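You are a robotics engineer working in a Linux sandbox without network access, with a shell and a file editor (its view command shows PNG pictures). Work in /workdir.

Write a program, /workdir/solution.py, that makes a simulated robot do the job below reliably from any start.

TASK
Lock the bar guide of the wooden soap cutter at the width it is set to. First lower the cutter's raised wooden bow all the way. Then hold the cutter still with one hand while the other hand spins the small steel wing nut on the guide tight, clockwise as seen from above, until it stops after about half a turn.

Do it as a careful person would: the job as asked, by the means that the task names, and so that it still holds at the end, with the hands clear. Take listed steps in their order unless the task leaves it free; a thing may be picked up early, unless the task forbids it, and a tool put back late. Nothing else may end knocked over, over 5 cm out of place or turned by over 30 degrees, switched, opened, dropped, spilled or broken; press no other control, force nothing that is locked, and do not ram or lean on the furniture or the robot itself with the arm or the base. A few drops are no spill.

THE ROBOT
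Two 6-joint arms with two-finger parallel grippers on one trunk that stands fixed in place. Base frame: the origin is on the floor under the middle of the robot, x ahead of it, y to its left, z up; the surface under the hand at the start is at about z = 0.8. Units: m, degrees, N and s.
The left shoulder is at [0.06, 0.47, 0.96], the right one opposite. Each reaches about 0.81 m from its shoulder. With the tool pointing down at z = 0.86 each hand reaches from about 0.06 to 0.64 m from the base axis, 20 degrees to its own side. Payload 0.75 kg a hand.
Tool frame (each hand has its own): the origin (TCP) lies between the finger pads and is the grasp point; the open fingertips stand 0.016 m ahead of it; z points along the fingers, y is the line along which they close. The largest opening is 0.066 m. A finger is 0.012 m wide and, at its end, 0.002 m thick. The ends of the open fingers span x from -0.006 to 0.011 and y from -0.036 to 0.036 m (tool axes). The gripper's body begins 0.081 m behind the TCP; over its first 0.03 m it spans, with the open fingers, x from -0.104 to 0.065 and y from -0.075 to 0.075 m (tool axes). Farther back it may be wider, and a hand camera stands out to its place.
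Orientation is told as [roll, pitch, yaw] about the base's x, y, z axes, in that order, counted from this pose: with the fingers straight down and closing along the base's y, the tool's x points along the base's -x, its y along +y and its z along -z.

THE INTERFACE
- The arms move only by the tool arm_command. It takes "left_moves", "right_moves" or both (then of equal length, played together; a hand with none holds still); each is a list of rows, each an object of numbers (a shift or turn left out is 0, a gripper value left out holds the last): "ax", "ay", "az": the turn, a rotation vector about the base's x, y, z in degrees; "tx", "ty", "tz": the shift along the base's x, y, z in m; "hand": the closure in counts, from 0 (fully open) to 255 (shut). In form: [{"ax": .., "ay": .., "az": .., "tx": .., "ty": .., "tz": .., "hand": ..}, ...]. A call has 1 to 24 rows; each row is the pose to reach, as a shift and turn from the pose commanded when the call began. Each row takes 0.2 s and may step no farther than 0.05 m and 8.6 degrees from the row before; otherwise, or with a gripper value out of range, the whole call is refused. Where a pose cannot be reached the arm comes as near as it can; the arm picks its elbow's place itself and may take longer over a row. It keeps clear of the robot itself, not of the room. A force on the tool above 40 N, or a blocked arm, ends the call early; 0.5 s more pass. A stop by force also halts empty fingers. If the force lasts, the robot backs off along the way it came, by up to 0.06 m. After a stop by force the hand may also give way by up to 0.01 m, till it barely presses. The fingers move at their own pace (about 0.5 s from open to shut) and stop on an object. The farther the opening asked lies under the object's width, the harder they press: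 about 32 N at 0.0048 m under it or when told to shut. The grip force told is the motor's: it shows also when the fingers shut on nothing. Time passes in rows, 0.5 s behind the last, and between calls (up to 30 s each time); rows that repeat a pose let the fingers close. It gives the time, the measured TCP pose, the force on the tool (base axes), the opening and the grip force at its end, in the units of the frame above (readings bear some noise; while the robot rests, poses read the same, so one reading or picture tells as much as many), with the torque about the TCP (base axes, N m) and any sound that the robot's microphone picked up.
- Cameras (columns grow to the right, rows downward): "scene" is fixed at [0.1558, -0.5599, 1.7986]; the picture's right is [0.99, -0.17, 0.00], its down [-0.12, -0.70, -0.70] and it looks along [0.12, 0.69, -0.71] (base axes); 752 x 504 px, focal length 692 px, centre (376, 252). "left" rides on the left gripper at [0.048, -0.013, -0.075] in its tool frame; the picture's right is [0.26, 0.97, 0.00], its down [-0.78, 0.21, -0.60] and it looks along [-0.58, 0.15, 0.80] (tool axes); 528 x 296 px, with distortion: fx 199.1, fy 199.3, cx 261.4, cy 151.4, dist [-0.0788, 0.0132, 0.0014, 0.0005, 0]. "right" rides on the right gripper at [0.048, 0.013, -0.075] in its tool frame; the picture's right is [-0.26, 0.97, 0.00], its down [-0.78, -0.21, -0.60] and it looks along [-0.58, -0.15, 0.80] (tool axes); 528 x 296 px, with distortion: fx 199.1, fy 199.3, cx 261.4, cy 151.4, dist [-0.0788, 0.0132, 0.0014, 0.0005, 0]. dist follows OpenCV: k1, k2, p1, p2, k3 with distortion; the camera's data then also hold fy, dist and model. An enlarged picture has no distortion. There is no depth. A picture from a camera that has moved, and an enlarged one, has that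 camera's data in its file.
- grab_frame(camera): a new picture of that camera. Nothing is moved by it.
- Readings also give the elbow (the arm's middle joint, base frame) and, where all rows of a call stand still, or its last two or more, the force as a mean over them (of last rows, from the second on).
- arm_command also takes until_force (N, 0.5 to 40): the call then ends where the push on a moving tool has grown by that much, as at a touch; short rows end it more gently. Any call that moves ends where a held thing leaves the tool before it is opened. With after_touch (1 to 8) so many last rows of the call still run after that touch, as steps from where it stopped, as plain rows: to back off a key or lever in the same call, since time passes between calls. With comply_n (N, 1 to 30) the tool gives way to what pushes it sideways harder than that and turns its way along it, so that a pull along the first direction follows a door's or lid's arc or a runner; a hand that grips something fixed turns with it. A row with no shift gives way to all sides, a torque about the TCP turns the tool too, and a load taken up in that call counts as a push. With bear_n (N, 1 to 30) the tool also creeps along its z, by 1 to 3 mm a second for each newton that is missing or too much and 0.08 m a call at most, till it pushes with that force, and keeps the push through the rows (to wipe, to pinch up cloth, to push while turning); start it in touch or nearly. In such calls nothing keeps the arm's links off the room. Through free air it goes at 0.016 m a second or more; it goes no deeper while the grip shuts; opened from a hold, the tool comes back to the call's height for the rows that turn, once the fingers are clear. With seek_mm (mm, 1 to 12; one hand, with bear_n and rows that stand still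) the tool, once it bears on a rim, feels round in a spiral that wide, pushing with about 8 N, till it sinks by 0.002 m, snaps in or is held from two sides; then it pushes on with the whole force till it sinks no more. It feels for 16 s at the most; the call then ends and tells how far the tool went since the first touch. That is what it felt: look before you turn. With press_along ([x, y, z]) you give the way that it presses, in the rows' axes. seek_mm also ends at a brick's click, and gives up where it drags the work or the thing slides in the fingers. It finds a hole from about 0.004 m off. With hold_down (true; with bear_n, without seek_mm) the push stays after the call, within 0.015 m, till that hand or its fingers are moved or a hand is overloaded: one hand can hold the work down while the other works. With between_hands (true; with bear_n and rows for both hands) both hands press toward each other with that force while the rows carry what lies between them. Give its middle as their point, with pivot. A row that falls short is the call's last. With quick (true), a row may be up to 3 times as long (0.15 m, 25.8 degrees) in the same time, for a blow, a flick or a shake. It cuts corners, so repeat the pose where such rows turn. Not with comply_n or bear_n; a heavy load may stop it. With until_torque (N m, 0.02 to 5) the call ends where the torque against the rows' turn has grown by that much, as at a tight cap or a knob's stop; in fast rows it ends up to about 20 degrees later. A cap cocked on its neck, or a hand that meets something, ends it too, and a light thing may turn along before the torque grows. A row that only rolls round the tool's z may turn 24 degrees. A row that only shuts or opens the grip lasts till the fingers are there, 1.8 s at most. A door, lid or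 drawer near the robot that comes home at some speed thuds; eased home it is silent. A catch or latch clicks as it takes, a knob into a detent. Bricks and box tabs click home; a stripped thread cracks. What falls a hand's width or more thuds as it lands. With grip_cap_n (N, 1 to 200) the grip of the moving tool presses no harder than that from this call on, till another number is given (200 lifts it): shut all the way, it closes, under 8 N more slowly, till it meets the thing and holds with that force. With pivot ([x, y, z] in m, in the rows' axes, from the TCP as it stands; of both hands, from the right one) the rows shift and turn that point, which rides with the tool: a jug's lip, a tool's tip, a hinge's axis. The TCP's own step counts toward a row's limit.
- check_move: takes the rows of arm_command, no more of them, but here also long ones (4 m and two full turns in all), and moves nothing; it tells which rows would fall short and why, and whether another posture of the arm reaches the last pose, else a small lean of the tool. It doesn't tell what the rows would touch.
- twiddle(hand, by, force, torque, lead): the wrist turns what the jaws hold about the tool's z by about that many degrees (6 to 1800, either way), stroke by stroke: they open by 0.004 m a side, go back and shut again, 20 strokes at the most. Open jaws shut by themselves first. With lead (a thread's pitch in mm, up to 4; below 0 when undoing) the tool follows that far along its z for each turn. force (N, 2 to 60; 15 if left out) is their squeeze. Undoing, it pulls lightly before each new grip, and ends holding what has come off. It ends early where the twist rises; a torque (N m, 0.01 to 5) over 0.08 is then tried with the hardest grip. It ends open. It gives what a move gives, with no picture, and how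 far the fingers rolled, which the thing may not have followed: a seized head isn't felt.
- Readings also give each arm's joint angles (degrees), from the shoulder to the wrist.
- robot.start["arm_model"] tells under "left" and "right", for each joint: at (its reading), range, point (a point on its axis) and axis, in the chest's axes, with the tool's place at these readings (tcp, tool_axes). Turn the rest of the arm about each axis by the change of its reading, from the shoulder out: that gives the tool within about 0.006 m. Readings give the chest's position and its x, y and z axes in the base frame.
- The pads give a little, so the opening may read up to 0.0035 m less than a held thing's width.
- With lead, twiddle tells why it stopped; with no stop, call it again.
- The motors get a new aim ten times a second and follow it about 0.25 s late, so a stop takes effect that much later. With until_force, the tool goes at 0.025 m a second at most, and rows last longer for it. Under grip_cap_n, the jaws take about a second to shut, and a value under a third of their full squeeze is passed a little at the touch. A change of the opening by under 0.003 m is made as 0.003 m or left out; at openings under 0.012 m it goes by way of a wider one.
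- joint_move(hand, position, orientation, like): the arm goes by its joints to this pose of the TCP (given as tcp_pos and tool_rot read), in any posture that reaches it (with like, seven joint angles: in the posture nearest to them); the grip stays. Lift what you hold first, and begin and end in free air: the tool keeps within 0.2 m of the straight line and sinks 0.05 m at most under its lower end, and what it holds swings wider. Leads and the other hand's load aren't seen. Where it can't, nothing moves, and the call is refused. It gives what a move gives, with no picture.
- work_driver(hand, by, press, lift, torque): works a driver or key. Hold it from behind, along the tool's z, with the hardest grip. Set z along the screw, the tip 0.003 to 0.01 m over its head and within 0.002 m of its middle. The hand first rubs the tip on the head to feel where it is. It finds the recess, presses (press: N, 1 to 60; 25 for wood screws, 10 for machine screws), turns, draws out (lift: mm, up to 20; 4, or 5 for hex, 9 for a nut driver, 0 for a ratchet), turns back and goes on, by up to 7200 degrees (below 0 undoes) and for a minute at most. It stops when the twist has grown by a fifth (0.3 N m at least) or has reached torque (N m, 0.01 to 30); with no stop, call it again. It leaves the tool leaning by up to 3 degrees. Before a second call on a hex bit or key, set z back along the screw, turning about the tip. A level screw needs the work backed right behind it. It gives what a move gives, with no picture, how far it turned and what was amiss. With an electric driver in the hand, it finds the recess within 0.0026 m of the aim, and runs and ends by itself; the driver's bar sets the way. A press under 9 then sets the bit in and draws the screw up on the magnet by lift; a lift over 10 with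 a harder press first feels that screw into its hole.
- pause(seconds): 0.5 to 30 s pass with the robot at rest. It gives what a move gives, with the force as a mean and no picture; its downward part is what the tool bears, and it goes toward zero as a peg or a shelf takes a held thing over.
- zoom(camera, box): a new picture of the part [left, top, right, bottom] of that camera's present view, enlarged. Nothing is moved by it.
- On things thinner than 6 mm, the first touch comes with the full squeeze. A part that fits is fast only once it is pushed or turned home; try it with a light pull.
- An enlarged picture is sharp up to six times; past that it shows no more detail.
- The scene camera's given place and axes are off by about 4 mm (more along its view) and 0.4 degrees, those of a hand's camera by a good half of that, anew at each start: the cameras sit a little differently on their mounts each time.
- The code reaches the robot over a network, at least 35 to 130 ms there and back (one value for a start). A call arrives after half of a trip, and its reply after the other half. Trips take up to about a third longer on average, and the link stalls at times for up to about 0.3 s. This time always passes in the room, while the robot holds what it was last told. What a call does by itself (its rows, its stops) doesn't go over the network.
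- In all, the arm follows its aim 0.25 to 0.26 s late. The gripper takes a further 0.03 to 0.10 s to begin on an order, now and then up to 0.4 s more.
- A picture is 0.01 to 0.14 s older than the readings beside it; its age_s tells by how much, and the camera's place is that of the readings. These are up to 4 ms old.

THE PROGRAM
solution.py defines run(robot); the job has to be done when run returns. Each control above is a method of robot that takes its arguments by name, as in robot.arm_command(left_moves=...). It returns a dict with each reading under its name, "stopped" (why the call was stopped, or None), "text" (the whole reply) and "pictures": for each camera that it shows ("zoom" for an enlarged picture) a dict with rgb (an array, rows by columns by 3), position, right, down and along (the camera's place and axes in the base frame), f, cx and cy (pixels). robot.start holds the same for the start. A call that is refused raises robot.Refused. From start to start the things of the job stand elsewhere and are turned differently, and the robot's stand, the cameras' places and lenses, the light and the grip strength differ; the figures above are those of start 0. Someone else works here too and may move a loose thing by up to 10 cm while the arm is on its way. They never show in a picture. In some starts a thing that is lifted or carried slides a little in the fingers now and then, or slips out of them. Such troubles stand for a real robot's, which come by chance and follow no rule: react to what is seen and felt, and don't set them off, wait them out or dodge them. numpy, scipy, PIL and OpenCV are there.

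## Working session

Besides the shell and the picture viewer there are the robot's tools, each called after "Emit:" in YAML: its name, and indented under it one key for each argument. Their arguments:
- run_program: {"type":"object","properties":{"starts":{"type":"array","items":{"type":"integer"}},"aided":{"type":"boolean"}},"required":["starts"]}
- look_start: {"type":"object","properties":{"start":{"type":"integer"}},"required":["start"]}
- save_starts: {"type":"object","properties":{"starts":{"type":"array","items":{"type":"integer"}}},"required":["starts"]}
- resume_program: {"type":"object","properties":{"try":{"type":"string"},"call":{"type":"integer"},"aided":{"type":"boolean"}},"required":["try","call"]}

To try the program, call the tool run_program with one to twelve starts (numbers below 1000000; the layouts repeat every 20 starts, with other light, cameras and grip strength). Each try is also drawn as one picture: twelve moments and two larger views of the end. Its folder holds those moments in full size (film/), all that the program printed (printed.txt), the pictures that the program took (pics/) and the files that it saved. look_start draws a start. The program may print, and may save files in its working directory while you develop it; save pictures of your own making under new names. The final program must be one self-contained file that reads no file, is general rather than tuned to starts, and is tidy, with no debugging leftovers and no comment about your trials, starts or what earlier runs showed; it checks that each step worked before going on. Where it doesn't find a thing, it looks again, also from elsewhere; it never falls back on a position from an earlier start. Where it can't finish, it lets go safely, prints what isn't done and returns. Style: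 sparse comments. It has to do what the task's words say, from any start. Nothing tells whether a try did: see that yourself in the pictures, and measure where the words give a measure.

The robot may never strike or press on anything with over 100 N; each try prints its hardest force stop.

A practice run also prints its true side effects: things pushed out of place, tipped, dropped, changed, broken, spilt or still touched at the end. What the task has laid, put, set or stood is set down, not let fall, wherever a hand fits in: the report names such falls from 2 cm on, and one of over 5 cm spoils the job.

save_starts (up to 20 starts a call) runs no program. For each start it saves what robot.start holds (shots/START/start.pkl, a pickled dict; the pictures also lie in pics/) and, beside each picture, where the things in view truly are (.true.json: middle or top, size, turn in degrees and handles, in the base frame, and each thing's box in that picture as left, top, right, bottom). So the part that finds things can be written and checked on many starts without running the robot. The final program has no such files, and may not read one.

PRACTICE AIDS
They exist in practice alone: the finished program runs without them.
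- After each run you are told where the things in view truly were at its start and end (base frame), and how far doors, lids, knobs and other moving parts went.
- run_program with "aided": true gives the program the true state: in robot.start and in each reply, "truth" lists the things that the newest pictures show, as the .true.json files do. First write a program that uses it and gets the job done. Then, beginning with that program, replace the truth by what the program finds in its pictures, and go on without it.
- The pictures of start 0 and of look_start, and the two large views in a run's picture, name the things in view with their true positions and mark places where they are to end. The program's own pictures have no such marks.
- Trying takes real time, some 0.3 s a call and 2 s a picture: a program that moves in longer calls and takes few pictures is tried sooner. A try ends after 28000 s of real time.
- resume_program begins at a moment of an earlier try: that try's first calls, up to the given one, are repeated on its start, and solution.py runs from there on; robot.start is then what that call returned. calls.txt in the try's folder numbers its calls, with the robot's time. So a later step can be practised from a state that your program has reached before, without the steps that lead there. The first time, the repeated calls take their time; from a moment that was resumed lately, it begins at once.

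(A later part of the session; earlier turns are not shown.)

View /workdir/pics/m0.png

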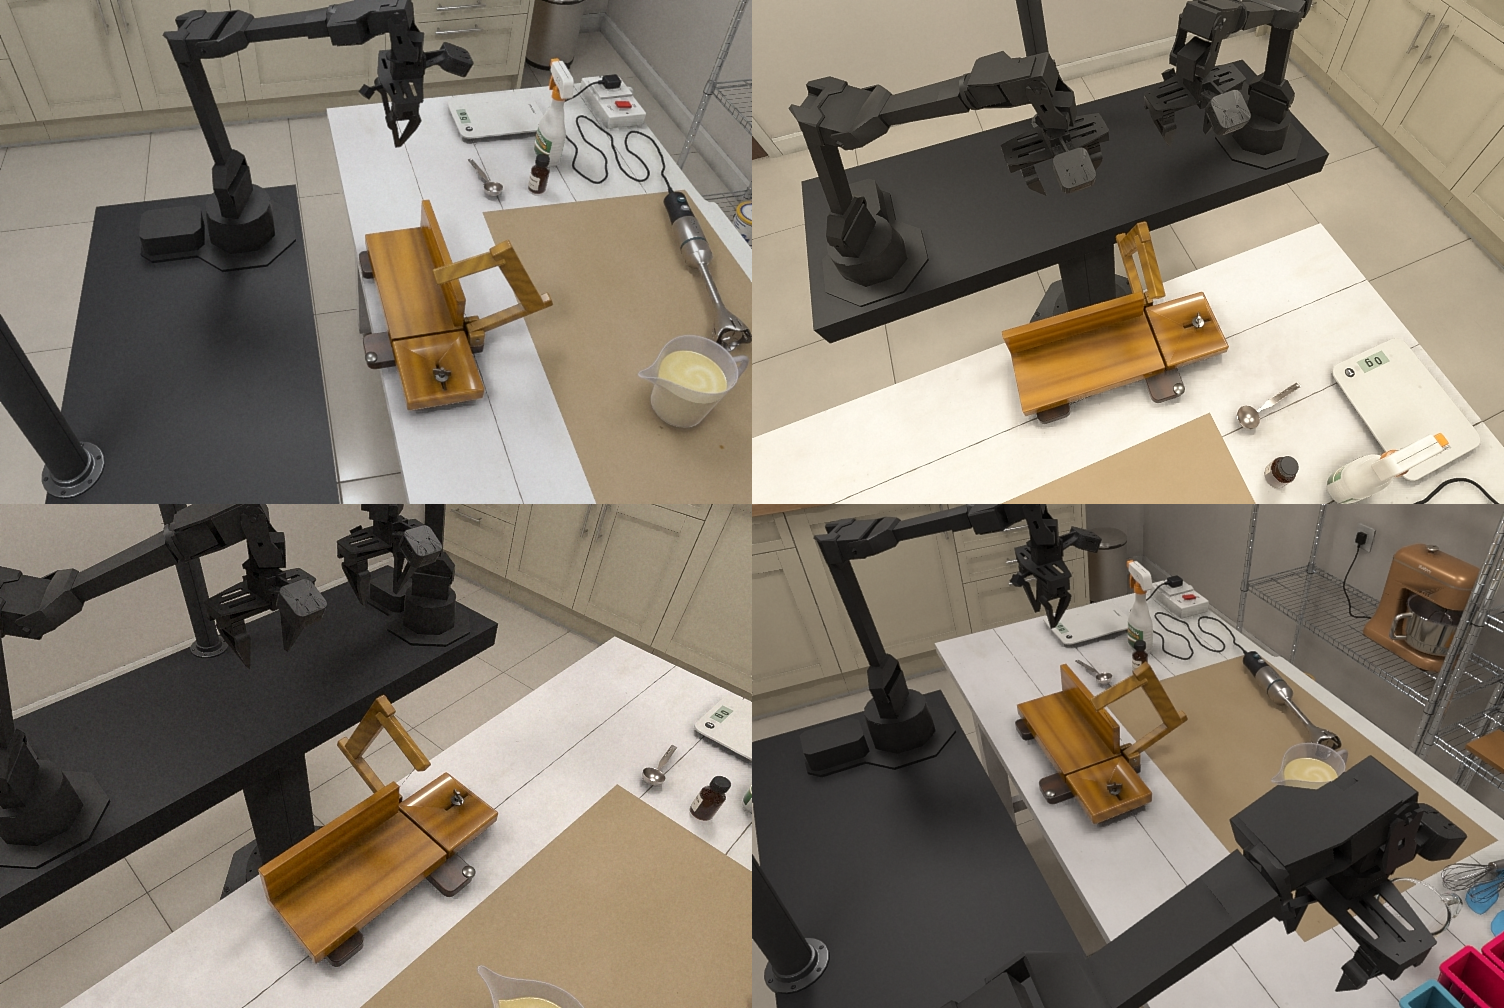

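View /workdir/pics/m4.png

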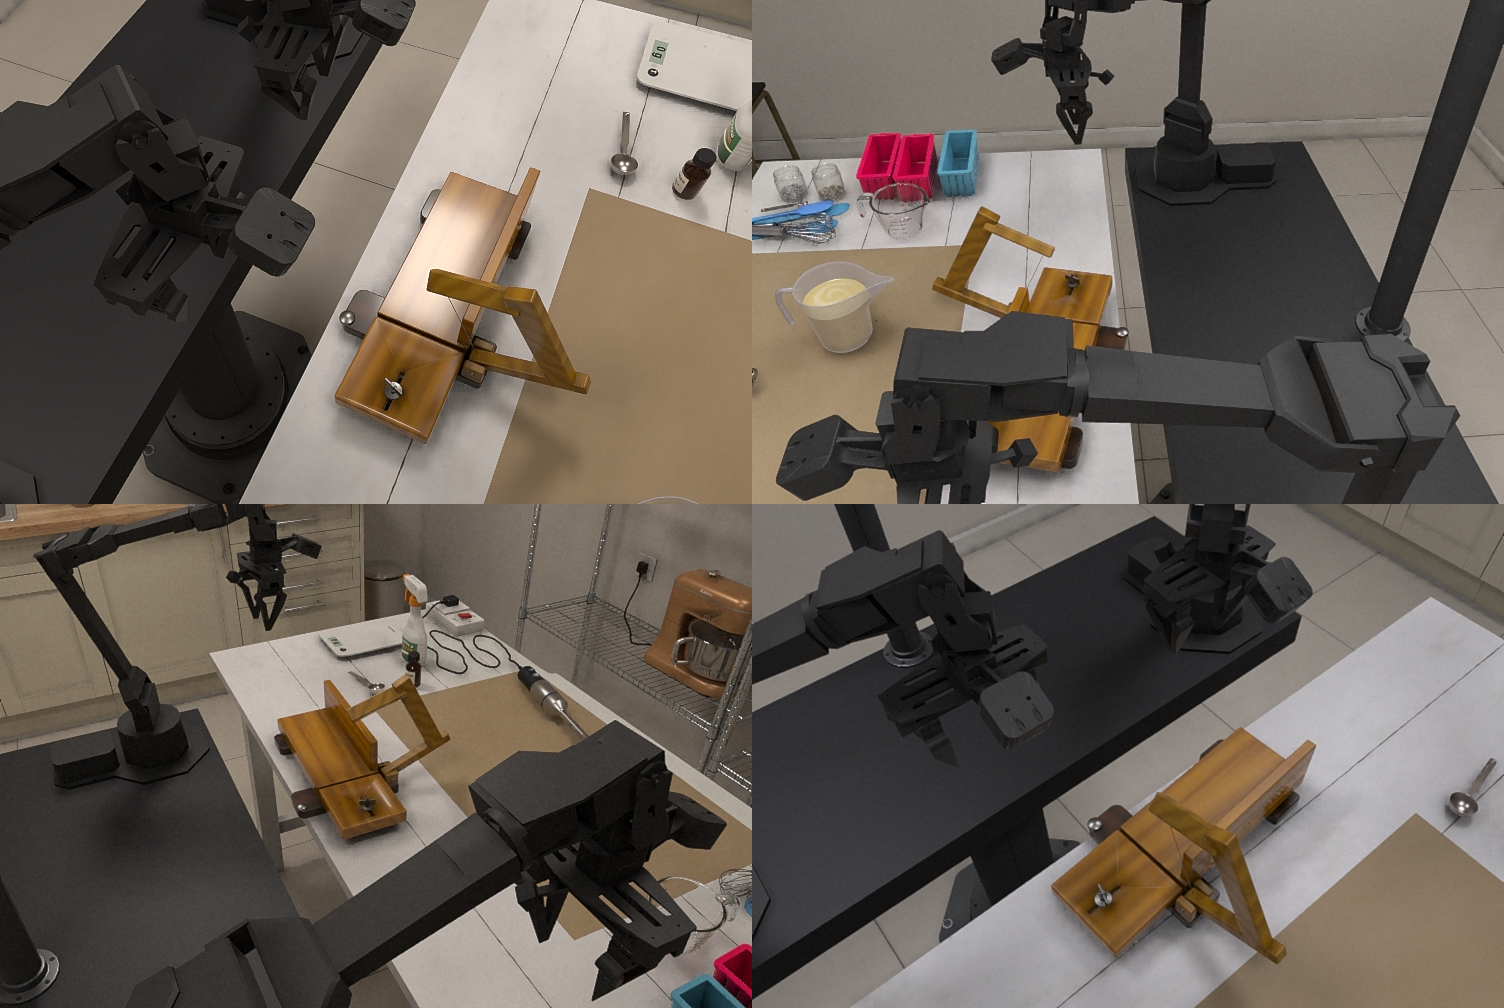

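View /workdir/pics/m8.png

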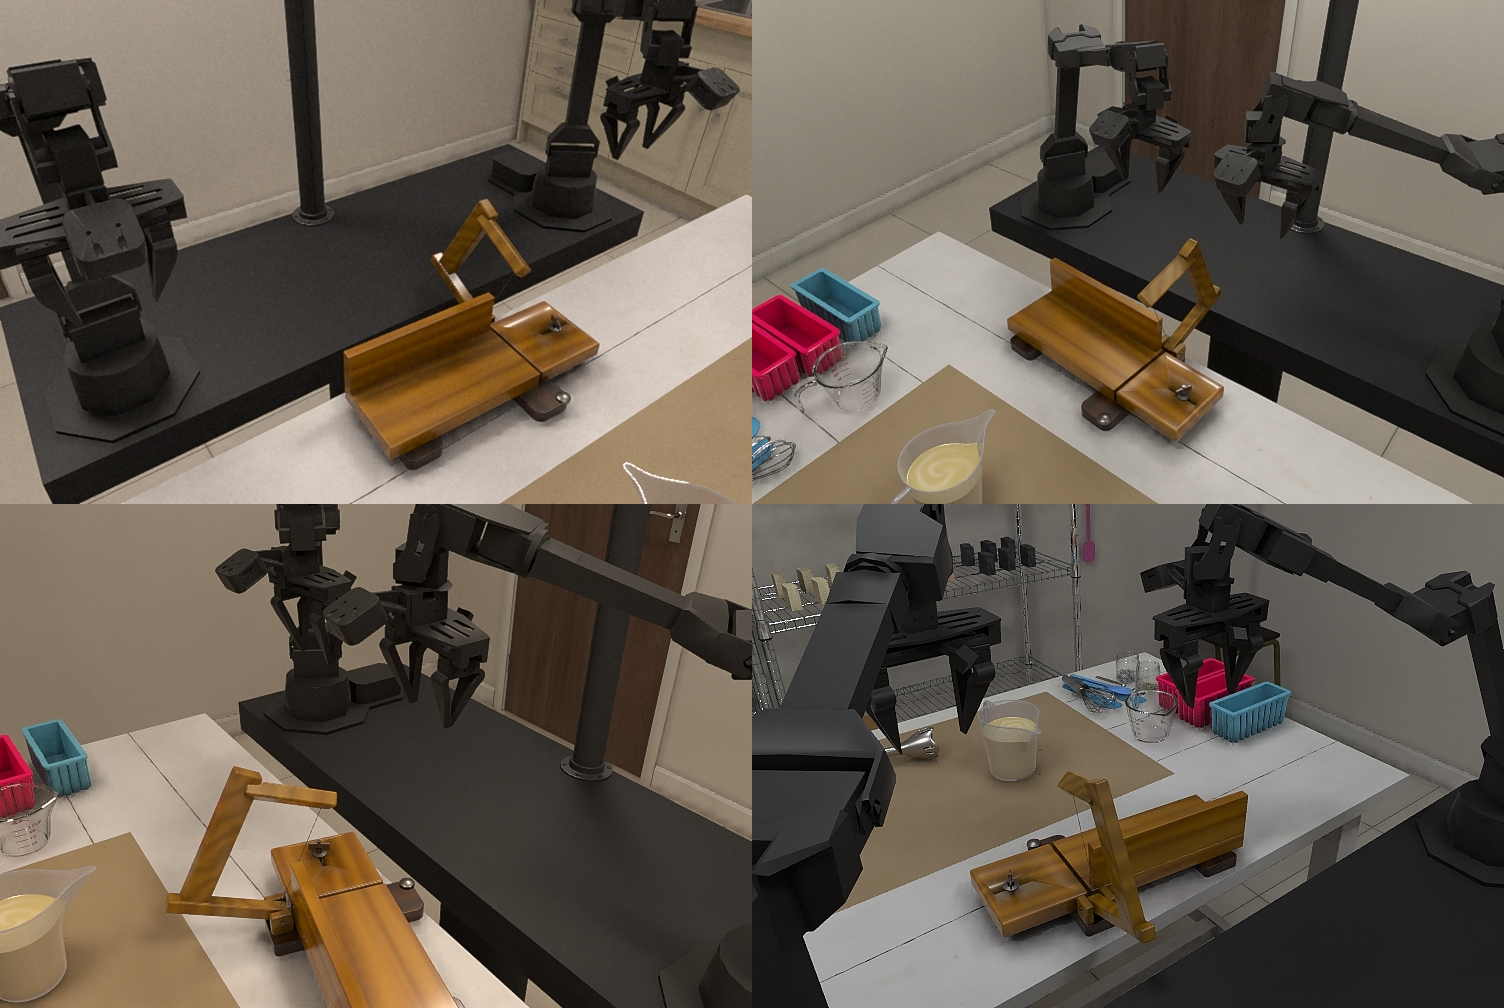

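View /workdir/pics/m12.png

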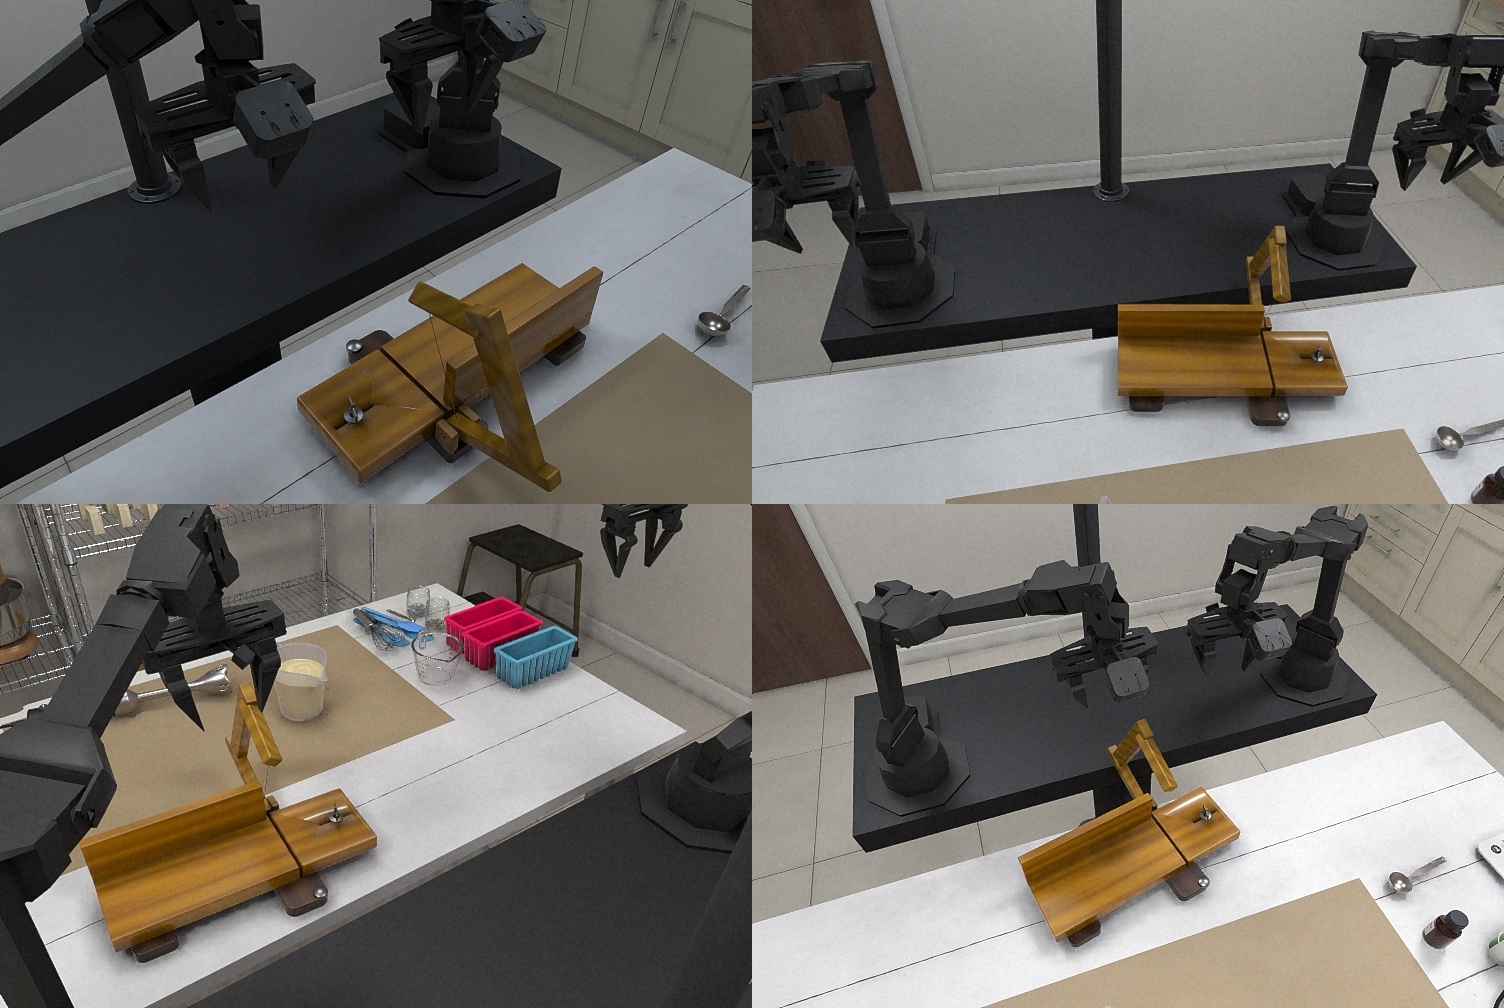

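View /workdir/pics/m16.png

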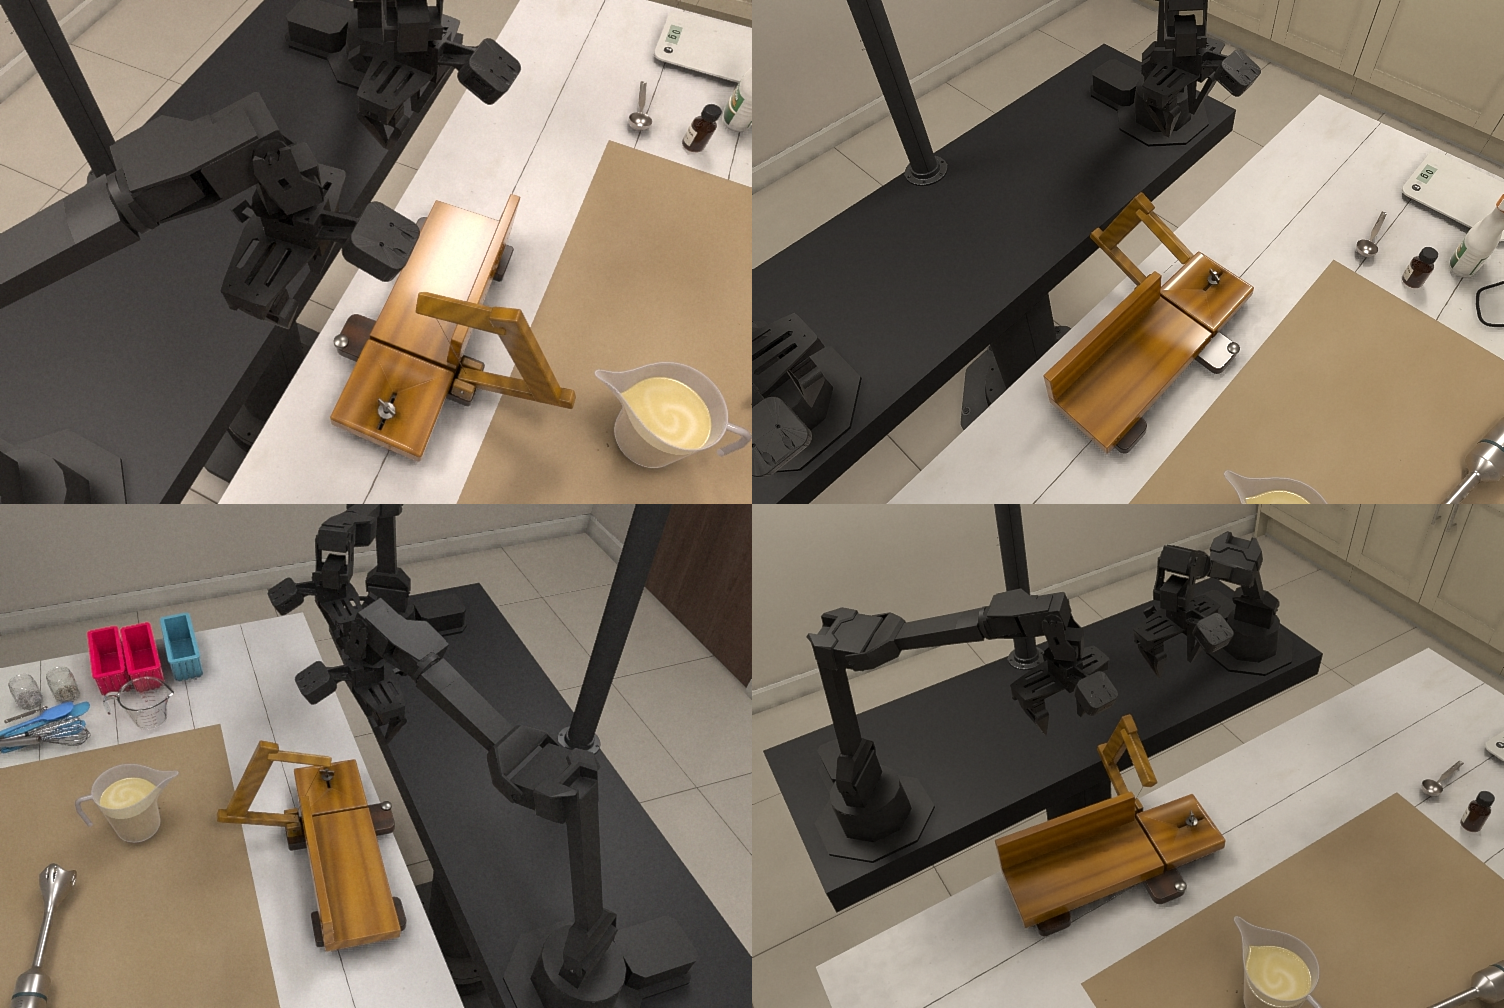

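```bash
cd /workdir; cat > solution.py <<'EOF'
import numpy as np, pickle, os
def proj(c,p):
    d=np.array(p)-c['position']
    return np.array([c['cx']+c['f']*(d@c['right'])/(d@c['along']), c['cy']+c['f']*(d@c['down'])/(d@c['along'])])
def run(robot):
    print(os.getcwd(), os.path.exists('/workdir/shots'))
    print(robot.start.keys())
    T={t['name']:t for t in robot.start['truth']} if isinstance(robot.start['truth'],list) else robot.start['truth']
    c=robot.start['pictures']['scene']
    out=[]
    def z(p,w):
        u,v=proj(c,p)
        h=w*504/752
        r=robot.zoom(camera='scene',box=[int(max(0,u-w)),int(max(0,v-h)),int(min(752,u+w)),int(min(504,v+h))])
        print({k:(x.shape if k=='rgb' else x) for k,x in r['pictures']['zoom'].items()})
        out.append(r['pictures']['zoom'])
        return r
    r=z(T['wing nut']['centre'],30)
    print(r['text'])
    z(T['wing nut']['centre'],62)
    z(T['cutter bow']['centre'],110)
    z((np.array(T['wooden soap cutter']['centre'])*2+T['cutter bow']['centre'])/3,200)
    pickle.dump((out,T),open('z.pkl','wb'))
EOF
```

```text
(no output)
```

Emit:
run_program:
  starts: [0,1,4,8,9,7]
  aided: true

```text
start 0: the program ran to its end; ended at 1 s after 4 calls; force stops 0; side effects: none; picture: runs/002_start0/film.png
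truly, at the start (base frame, m): cutter bow middle [0.49, 0.148, 0.948], turned to 68.0 degrees (shut 0.0, open 68.0); wooden soap cutter middle [0.357, 0.218, 0.858], turned -89.0 degrees; wing nut middle [0.369, 0.06, 0.854], turned to 180.0 degrees (shut 0.0, open 360.0); silicone loaf mould middle [0.598, -0.513, 0.835], turned -89.0 degrees; steel measuring tablespoon middle [0.592, 0.589, 0.804], turned -82.0 degrees
truly, at the end (base frame, m): cutter bow middle [0.49, 0.148, 0.948], turned to 68.0 degrees (shut 0.0, open 68.0); wooden soap cutter middle [0.357, 0.218, 0.858], turned -89.0 degrees; wing nut middle [0.369, 0.06, 0.854], turned to 180.0 degrees (shut 0.0, open 360.0); silicone loaf mould middle [0.598, -0.513, 0.835], turned -89.0 degrees; steel measuring tablespoon middle [0.592, 0.589, 0.804], turned -82.0 degrees
truly, parts that move: cutter bow turns from 0 (shut) to 68 (open) degrees: 68 at the start, 68 to 68 on the way, 68 at the end; wing nut turns from 0 (shut) to 360 (open) degrees: 180 at the start, 180 to 180 on the way, 180 at the end
/workdir/runs/002_start0 True
dict_keys(['stopped', 'text', 'time', 'left_tcp_pos', 'left_tool_rot', 'left_wrist_force', 'left_torque', 'left_grip_width', 'left_grasp_force', 'left_joint angles', 'left_elbow', 'right_tcp_pos', 'right_tool_rot', 'right_wrist_force', 'right_torque', 'right_grip_width', 'right_grasp_force', 'right_joint angles', 'right_elbow', 'chest position', 'chest axes', 'truth', 'pictures', 'arm_model'])
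{'position': array([ 0.1558, -0.5599,  1.7986]), 'right': array([ 0.9856, -0.1689,  0.    ]), 'down': array([-0.1204, -0.7027, -0.7013]), 'along': array([ 0.1184,  0.6912, -0.7129]), 'f': 8677.6, 'cx': -426.1, 'cy': -1289.6, 'age_s': 0.04, 'rgb': (504, 752, 3)}
12.53 times; it has an f, cx and cy of its own
{'position': array([ 0.1558, -0.5599,  1.7986]), 'right': array([ 0.9856, -0.1689,  0.    ]), 'down': array([-0.1204, -0.7027, -0.7013]), 'along': array([ 0.1184,  0.6912, -0.7129]), 'f': 4198.9, 'cx': -12.1, 'cy': -497.0, 'age_s': 0.02, 'rgb': (504, 752, 3)}
{'position': array([ 0.1558, -0.5599,  1.7986]), 'right': array([ 0.9856, -0.1689,  0.    ]), 'down': array([-0.1204, -0.7027, -0.7013]), 'along': array([ 0.1184,  0.6912, -0.7129]), 'f': 2366.6, 'cx': -58.1, 'cy': 130.7, 'age_s': 0.024, 'rgb': (504, 752, 3)}
{'position': array([ 0.1558, -0.5599,  1.7986]), 'right': array([ 0.9856, -0.1689,  0.    ]), 'down': array([-0.1204, -0.7027, -0.7013]), 'along': array([ 0.1184,  0.6912, -0.7129]), 'f': 1301.6, 'cx': 251.9, 'cy': 167.4, 'age_s': 0.031, 'rgb': (504, 752, 3)}

start 1: the program ran to its end; ended at 0 s after 4 calls; force stops 0; side effects: none; picture: runs/002_start1/film.png
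truly, at the start (base frame, m): cutter bow middle [0.33, 0.009, 0.948], turned to 68.0 degrees (shut 0.0, open 68.0); wooden soap cutter middle [0.454, -0.076, 0.858], turned 85.0 degrees; wing nut middle [0.46, 0.083, 0.854], turned to 180.0 degrees (shut 0.0, open 360.0)
truly, at the end (base frame, m): cutter bow middle [0.33, 0.009, 0.948], turned to 68.0 degrees (shut 0.0, open 68.0); wooden soap cutter middle [0.454, -0.076, 0.858], turned 85.0 degrees; wing nut middle [0.46, 0.083, 0.854], turned to 180.0 degrees (shut 0.0, open 360.0)
truly, parts that move: cutter bow turns from 0 (shut) to 68 (open) degrees: 68 at the start, 68 to 68 on the way, 68 at the end; wing nut turns from 0 (shut) to 360 (open) degrees: 180 at the start, 180 to 180 on the way, 180 at the end
/workdir/runs/002_start1 True
dict_keys(['stopped', 'text', 'time', 'left_tcp_pos', 'left_tool_rot', 'left_wrist_force', 'left_torque', 'left_grip_width', 'left_grasp_force', 'left_joint angles', 'left_elbow', 'right_tcp_pos', 'right_tool_rot', 'right_wrist_force', 'right_torque', 'right_grip_width', 'right_grasp_force', 'right_joint angles', 'right_elbow', 'chest position', 'chest axes', 'truth', 'pictures', 'arm_model'])
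{'position': array([ 0.7889, -0.2127,  1.706 ]), 'right': array([0.4038, 0.9149, 0.    ]), 'down': array([ 0.757 , -0.3341, -0.5616]), 'along': array([-0.5138,  0.2268, -0.8274]), 'f': 6166.2, 'cx': -526.4, 'cy': -600.3, 'age_s': 0.101, 'rgb': (504, 752, 3)}
12.53 times; it has an f, cx and cy of its own
{'position': array([ 0.7889, -0.2127,  1.706 ]), 'right': array([0.4038, 0.9149, 0.    ]), 'down': array([ 0.757 , -0.3341, -0.5616]), 'along': array([-0.5138,  0.2268, -0.8274]), 'f': 2983.6, 'cx': -60.6, 'cy': -157.4, 'age_s': 0.111, 'rgb': (504, 752, 3)}
{'position': array([ 0.7889, -0.2127,  1.706 ]), 'right': array([0.4038, 0.9149, 0.    ]), 'down': array([ 0.757 , -0.3341, -0.5616]), 'along': array([-0.5138,  0.2268, -0.8274]), 'f': 1675.4, 'cx': 345.4, 'cy': 245.2, 'age_s': 0.12, 'rgb': (504, 752, 3)}
{'position': array([ 0.7889, -0.2127,  1.706 ]), 'right': array([0.4038, 0.9149, 0.    ]), 'down': array([ 0.757 , -0.3341, -0.5616]), 'along': array([-0.5138,  0.2268, -0.8274]), 'f': 924.9, 'cx': 377.9, 'cy': 131.7, 'age_s': 0.12, 'rgb': (504, 752, 3)}

start 4: the program ran to its end; ended at 1 s after 4 calls; force stops 0; side effects: none; picture: runs/002_start4/film.png
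truly, at the start (base frame, m): cutter bow middle [0.582, -0.031, 0.948], turned to 68.0 degrees (shut 0.0, open 68.0); wooden soap cutter middle [0.454, 0.048, 0.858], turned -93.0 degrees; wing nut middle [0.455, -0.111, 0.854], turned to 180.0 degrees (shut 0.0, open 360.0)
truly, at the end (base frame, m): cutter bow middle [0.582, -0.031, 0.948], turned to 68.0 degrees (shut 0.0, open 68.0); wooden soap cutter middle [0.454, 0.048, 0.858], turned -93.0 degrees; wing nut middle [0.455, -0.111, 0.854], turned to 180.0 degrees (shut 0.0, open 360.0)
truly, parts that move: cutter bow turns from 0 (shut) to 68 (open) degrees: 68 at the start, 68 to 68 on the way, 68 at the end; wing nut turns from 0 (shut) to 360 (open) degrees: 180 at the start, 180 to 180 on the way, 180 at the end
/workdir/runs/002_start4 True
dict_keys(['stopped', 'text', 'time', 'left_tcp_pos', 'left_tool_rot', 'left_wrist_force', 'left_torque', 'left_grip_width', 'left_grasp_force', 'left_joint angles', 'left_elbow', 'right_tcp_pos', 'right_tool_rot', 'right_wrist_force', 'right_torque', 'right_grip_width', 'right_grasp_force', 'right_joint angles', 'right_elbow', 'chest position', 'chest axes', 'truth', 'pictures', 'arm_model'])
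{'position': array([ 0.547 , -0.3959,  1.6677]), 'right': array([0.9249, 0.3803, 0.    ]), 'down': array([ 0.3253, -0.7912, -0.5179]), 'along': array([-0.1969,  0.479 , -0.8554]), 'f': 8677.6, 'cx': 150.4, 'cy': -1440.0, 'age_s': 0.027, 'rgb': (504, 752, 3)}
12.53 times; it has an f, cx and cy of its own
{'position': array([ 0.547 , -0.3959,  1.6677]), 'right': array([0.9249, 0.3803, 0.    ]), 'down': array([ 0.3253, -0.7912, -0.5179]), 'along': array([-0.1969,  0.479 , -0.8554]), 'f': 4198.9, 'cx': 266.8, 'cy': -563.7, 'age_s': 0.044, 'rgb': (504, 752, 3)}
{'position': array([ 0.547 , -0.3959,  1.6677]), 'right': array([0.9249, 0.3803, 0.    ]), 'down': array([ 0.3253, -0.7912, -0.5179]), 'along': array([-0.1969,  0.479 , -0.8554]), 'f': 2357.8, 'cx': -138.2, 'cy': -34.1, 'age_s': 0.042, 'rgb': (504, 752, 3)}
{'position': array([ 0.547 , -0.3959,  1.6677]), 'right': array([0.9249, 0.3803, 0.    ]), 'down': array([ 0.3253, -0.7912, -0.5179]), 'along': array([-0.1969,  0.479 , -0.8554]), 'f': 1301.6, 'cx': 210.6, 'cy': 167.4, 'age_s': 0.039, 'rgb': (504, 752, 3)}

start 8: the program ran to its end; ended at 0 s after 4 calls; force stops 0; side effects: none; picture: runs/002_start8/film.png
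truly, at the start (base frame, m): cutter bow middle [0.211, 0.067, 0.948], turned to 68.0 degrees (shut 0.0, open 68.0); wooden soap cutter middle [0.338, -0.013, 0.858], turned 87.0 degrees; wing nut middle [0.338, 0.146, 0.854], turned to 180.0 degrees (shut 0.0, open 360.0); silicone loaf mould middle [0.548, -0.513, 0.835], turned -89.0 degrees
truly, at the end (base frame, m): cutter bow middle [0.211, 0.067, 0.948], turned to 68.0 degrees (shut 0.0, open 68.0); wooden soap cutter middle [0.338, -0.013, 0.858], turned 87.0 degrees; wing nut middle [0.338, 0.146, 0.854], turned to 180.0 degrees (shut 0.0, open 360.0); silicone loaf mould middle [0.548, -0.513, 0.835], turned -89.0 degrees
truly, parts that move: cutter bow turns from 0 (shut) to 68 (open) degrees: 68 at the start, 68 to 68 on the way, 68 at the end; wing nut turns from 0 (shut) to 360 (open) degrees: 180 at the start, 180 to 180 on the way, 180 at the end
/workdir/runs/002_start8 True
dict_keys(['stopped', 'text', 'time', 'left_tcp_pos', 'left_tool_rot', 'left_wrist_force', 'left_torque', 'left_grip_width', 'left_grasp_force', 'left_joint angles', 'left_elbow', 'right_tcp_pos', 'right_tool_rot', 'right_wrist_force', 'right_torque', 'right_grip_width', 'right_grasp_force', 'right_joint angles', 'right_elbow', 'chest position', 'chest axes', 'truth', 'pictures', 'arm_model'])
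{'position': array([ 0.7959, -0.5117,  1.5107]), 'right': array([0.5545, 0.8322, 0.    ]), 'down': array([ 0.4739, -0.3157, -0.822 ]), 'along': array([-0.6841,  0.4558, -0.5694]), 'f': 7696.0, 'cx': -1905.1, 'cy': -637.9, 'age_s': 0.093, 'rgb': (504, 752, 3)}
12.53 times; it has an f, cx and cy of its own
{'position': array([ 0.7959, -0.5117,  1.5107]), 'right': array([0.5545, 0.8322, 0.    ]), 'down': array([ 0.4739, -0.3157, -0.822 ]), 'along': array([-0.6841,  0.4558, -0.5694]), 'f': 3723.9, 'cx': -727.7, 'cy': -181.6, 'age_s': 0.05, 'rgb': (504, 752, 3)}
{'position': array([ 0.7959, -0.5117,  1.5107]), 'right': array([0.5545, 0.8322, 0.    ]), 'down': array([ 0.4739, -0.3157, -0.822 ]), 'along': array([-0.6841,  0.4558, -0.5694]), 'f': 2091.1, 'cx': 42.3, 'cy': 248.6, 'age_s': 0.063, 'rgb': (504, 752, 3)}
{'position': array([ 0.7959, -0.5117,  1.5107]), 'right': array([0.5545, 0.8322, 0.    ]), 'down': array([ 0.4739, -0.3157, -0.822 ]), 'along': array([-0.6841,  0.4558, -0.5694]), 'f': 1154.4, 'cx': 180.5, 'cy': 118.5, 'age_s': 0.057, 'rgb': (504, 752, 3)}

start 9: the program ran to its end; ended at 1 s after 4 calls; force stops 0; side effects: none; picture: runs/002_start9/film.png
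truly, at the start (base frame, m): cutter bow middle [0.27, 0.0, 0.948], turned to 68.0 degrees (shut 0.0, open 68.0); wooden soap cutter middle [0.395, -0.082, 0.858], turned 86.0 degrees; wing nut middle [0.399, 0.077, 0.854], turned to 180.0 degrees (shut 0.0, open 360.0)
truly, at the end (base frame, m): cutter bow middle [0.27, 0.0, 0.948], turned to 68.0 degrees (shut 0.0, open 68.0); wooden soap cutter middle [0.395, -0.082, 0.858], turned 86.0 degrees; wing nut middle [0.399, 0.077, 0.854], turned to 180.0 degrees (shut 0.0, open 360.0)
truly, parts that move: cutter bow turns from 0 (shut) to 68 (open) degrees: 68 at the start, 68 to 68 on the way, 68 at the end; wing nut turns from 0 (shut) to 360 (open) degrees: 180 at the start, 180 to 180 on the way, 180 at the end
/workdir/runs/002_start9 True
dict_keys(['stopped', 'text', 'time', 'left_tcp_pos', 'left_tool_rot', 'left_wrist_force', 'left_torque', 'left_grip_width', 'left_grasp_force', 'left_joint angles', 'left_elbow', 'right_tcp_pos', 'right_tool_rot', 'right_wrist_force', 'right_torque', 'right_grip_width', 'right_grasp_force', 'right_joint angles', 'right_elbow', 'chest position', 'chest axes', 'truth', 'pictures', 'arm_model'])
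{'position': array([1.0718, 0.4698, 1.6746]), 'right': array([-0.6093,  0.793 ,  0.    ]), 'down': array([ 0.4579,  0.3518, -0.8164]), 'along': array([-0.6474, -0.4974, -0.5774]), 'f': 8677.6, 'cx': -388.5, 'cy': -1502.7, 'age_s': 0.058, 'rgb': (504, 752, 3)}
12.53 times; it has an f, cx and cy of its own
{'position': array([1.0718, 0.4698, 1.6746]), 'right': array([-0.6093,  0.793 ,  0.    ]), 'down': array([ 0.4579,  0.3518, -0.8164]), 'along': array([-0.6474, -0.4974, -0.5774]), 'f': 4198.9, 'cx': 6.1, 'cy': -594.0, 'age_s': 0.049, 'rgb': (504, 752, 3)}
{'position': array([1.0718, 0.4698, 1.6746]), 'right': array([-0.6093,  0.793 ,  0.    ]), 'down': array([ 0.4579,  0.3518, -0.8164]), 'along': array([-0.6474, -0.4974, -0.5774]), 'f': 2366.6, 'cx': 143.6, 'cy': 130.7, 'age_s': 0.075, 'rgb': (504, 752, 3)}
{'position': array([1.0718, 0.4698, 1.6746]), 'right': array([-0.6093,  0.793 ,  0.    ]), 'down': array([ 0.4579,  0.3518, -0.8164]), 'along': array([-0.6474, -0.4974, -0.5774]), 'f': 1301.6, 'cx': 353.4, 'cy': 111.0, 'age_s': 0.076, 'rgb': (504, 752, 3)}

start 7: the program ran to its end; ended at 0 s after 4 calls; force stops 0; side effects: none; picture: runs/002_start7/film.png
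truly, at the start (base frame, m): cutter bow middle [0.502, 0.064, 0.948], turned to 68.0 degrees (shut 0.0, open 68.0); wooden soap cutter middle [0.366, 0.127, 0.858], turned -86.0 degrees; wing nut middle [0.386, -0.03, 0.854], turned to 180.0 degrees (shut 0.0, open 360.0)
truly, at the end (base frame, m): cutter bow middle [0.502, 0.064, 0.948], turned to 68.0 degrees (shut 0.0, open 68.0); wooden soap cutter middle [0.366, 0.127, 0.858], turned -86.0 degrees; wing nut middle [0.386, -0.03, 0.854], turned to 180.0 degrees (shut 0.0, open 360.0)
truly, parts that move: cutter bow turns from 0 (shut) to 68 (open) degrees: 68 at the start, 68 to 68 on the way, 68 at the end; wing nut turns from 0 (shut) to 360 (open) degrees: 180 at the start, 180 to 180 on the way, 180 at the end
/workdir/runs/002_start7 True
dict_keys(['stopped', 'text', 'time', 'left_tcp_pos', 'left_tool_rot', 'left_wrist_force', 'left_torque', 'left_grip_width', 'left_grasp_force', 'left_joint angles', 'left_elbow', 'right_tcp_pos', 'right_tool_rot', 'right_wrist_force', 'right_torque', 'right_grip_width', 'right_grasp_force', 'right_joint angles', 'right_elbow', 'chest position', 'chest axes', 'truth', 'pictures', 'arm_model'])
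{'position': array([ 0.6711, -0.2278,  1.6269]), 'right': array([0.6399, 0.7685, 0.    ]), 'down': array([ 0.6203, -0.5165, -0.5904]), 'along': array([-0.4537,  0.3778, -0.8071]), 'f': 7811.7, 'cx': 671.0, 'cy': -1413.7, 'age_s': 0.09, 'rgb': (504, 752, 3)}
12.29 times; it has an f, cx and cy of its own
{'position': array([ 0.6711, -0.2278,  1.6269]), 'right': array([0.6399, 0.7685, 0.    ]), 'down': array([ 0.6203, -0.5165, -0.5904]), 'along': array([-0.4537,  0.3778, -0.8071]), 'f': 3853.9, 'cx': 521.5, 'cy': -569.7, 'age_s': 0.066, 'rgb': (504, 752, 3)}
{'position': array([ 0.6711, -0.2278,  1.6269]), 'right': array([0.6399, 0.7685, 0.    ]), 'down': array([ 0.6203, -0.5165, -0.5904]), 'along': array([-0.4537,  0.3778, -0.8071]), 'f': 2164.1, 'cx': 35.5, 'cy': -173.7, 'age_s': 0.099, 'rgb': (504, 752, 3)}
{'position': array([ 0.6711, -0.2278,  1.6269]), 'right': array([0.6399, 0.7685, 0.    ]), 'down': array([ 0.6203, -0.5165, -0.5904]), 'along': array([-0.4537,  0.3778, -0.8071]), 'f': 1194.7, 'cx': 248.2, 'cy': 107.2, 'age_s': 0.065, 'rgb': (504, 752, 3)}
```

```bash
cd /workdir; ls runs/002_start0 runs/002_start0/*/; python3 -c "
import pickle
from PIL import Image
S=[0,1,4,8,9,7]
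for k in range(4):
    im=Image.new('RGB',(752*3,1008))
    for i,s in enumerate(S):
        o,T=pickle.load(open(f'runs/002_start{s}/z.pkl','rb'))
        im.paste(Image.fromarray(o[k]['rgb']),(752*(i%3),504*(i//3)))
    im.save(f'pics/z{k}.png')
"
```

```text
runs/002_start0:
calls.txt
film
film.png
pics
printed.txt
solution.py
z.pkl

runs/002_start0/film/:
00_0s.png
01_0s.png
02_0s.png
03_0s.png
04_0s.png
05_0s.png
06_1s.png
07_1s.png
08_1s.png
09_1s.png
10_1s.png
11_1s.png

runs/002_start0/pics/:
000_left.json
000_left.png
000_right.json
000_right.png
000_scene.json
000_scene.png
001_zoom.json
001_zoom.png
002_zoom.json
002_zoom.png
003_zoom.json
003_zoom.png
004_zoom.json
004_zoom.png
```

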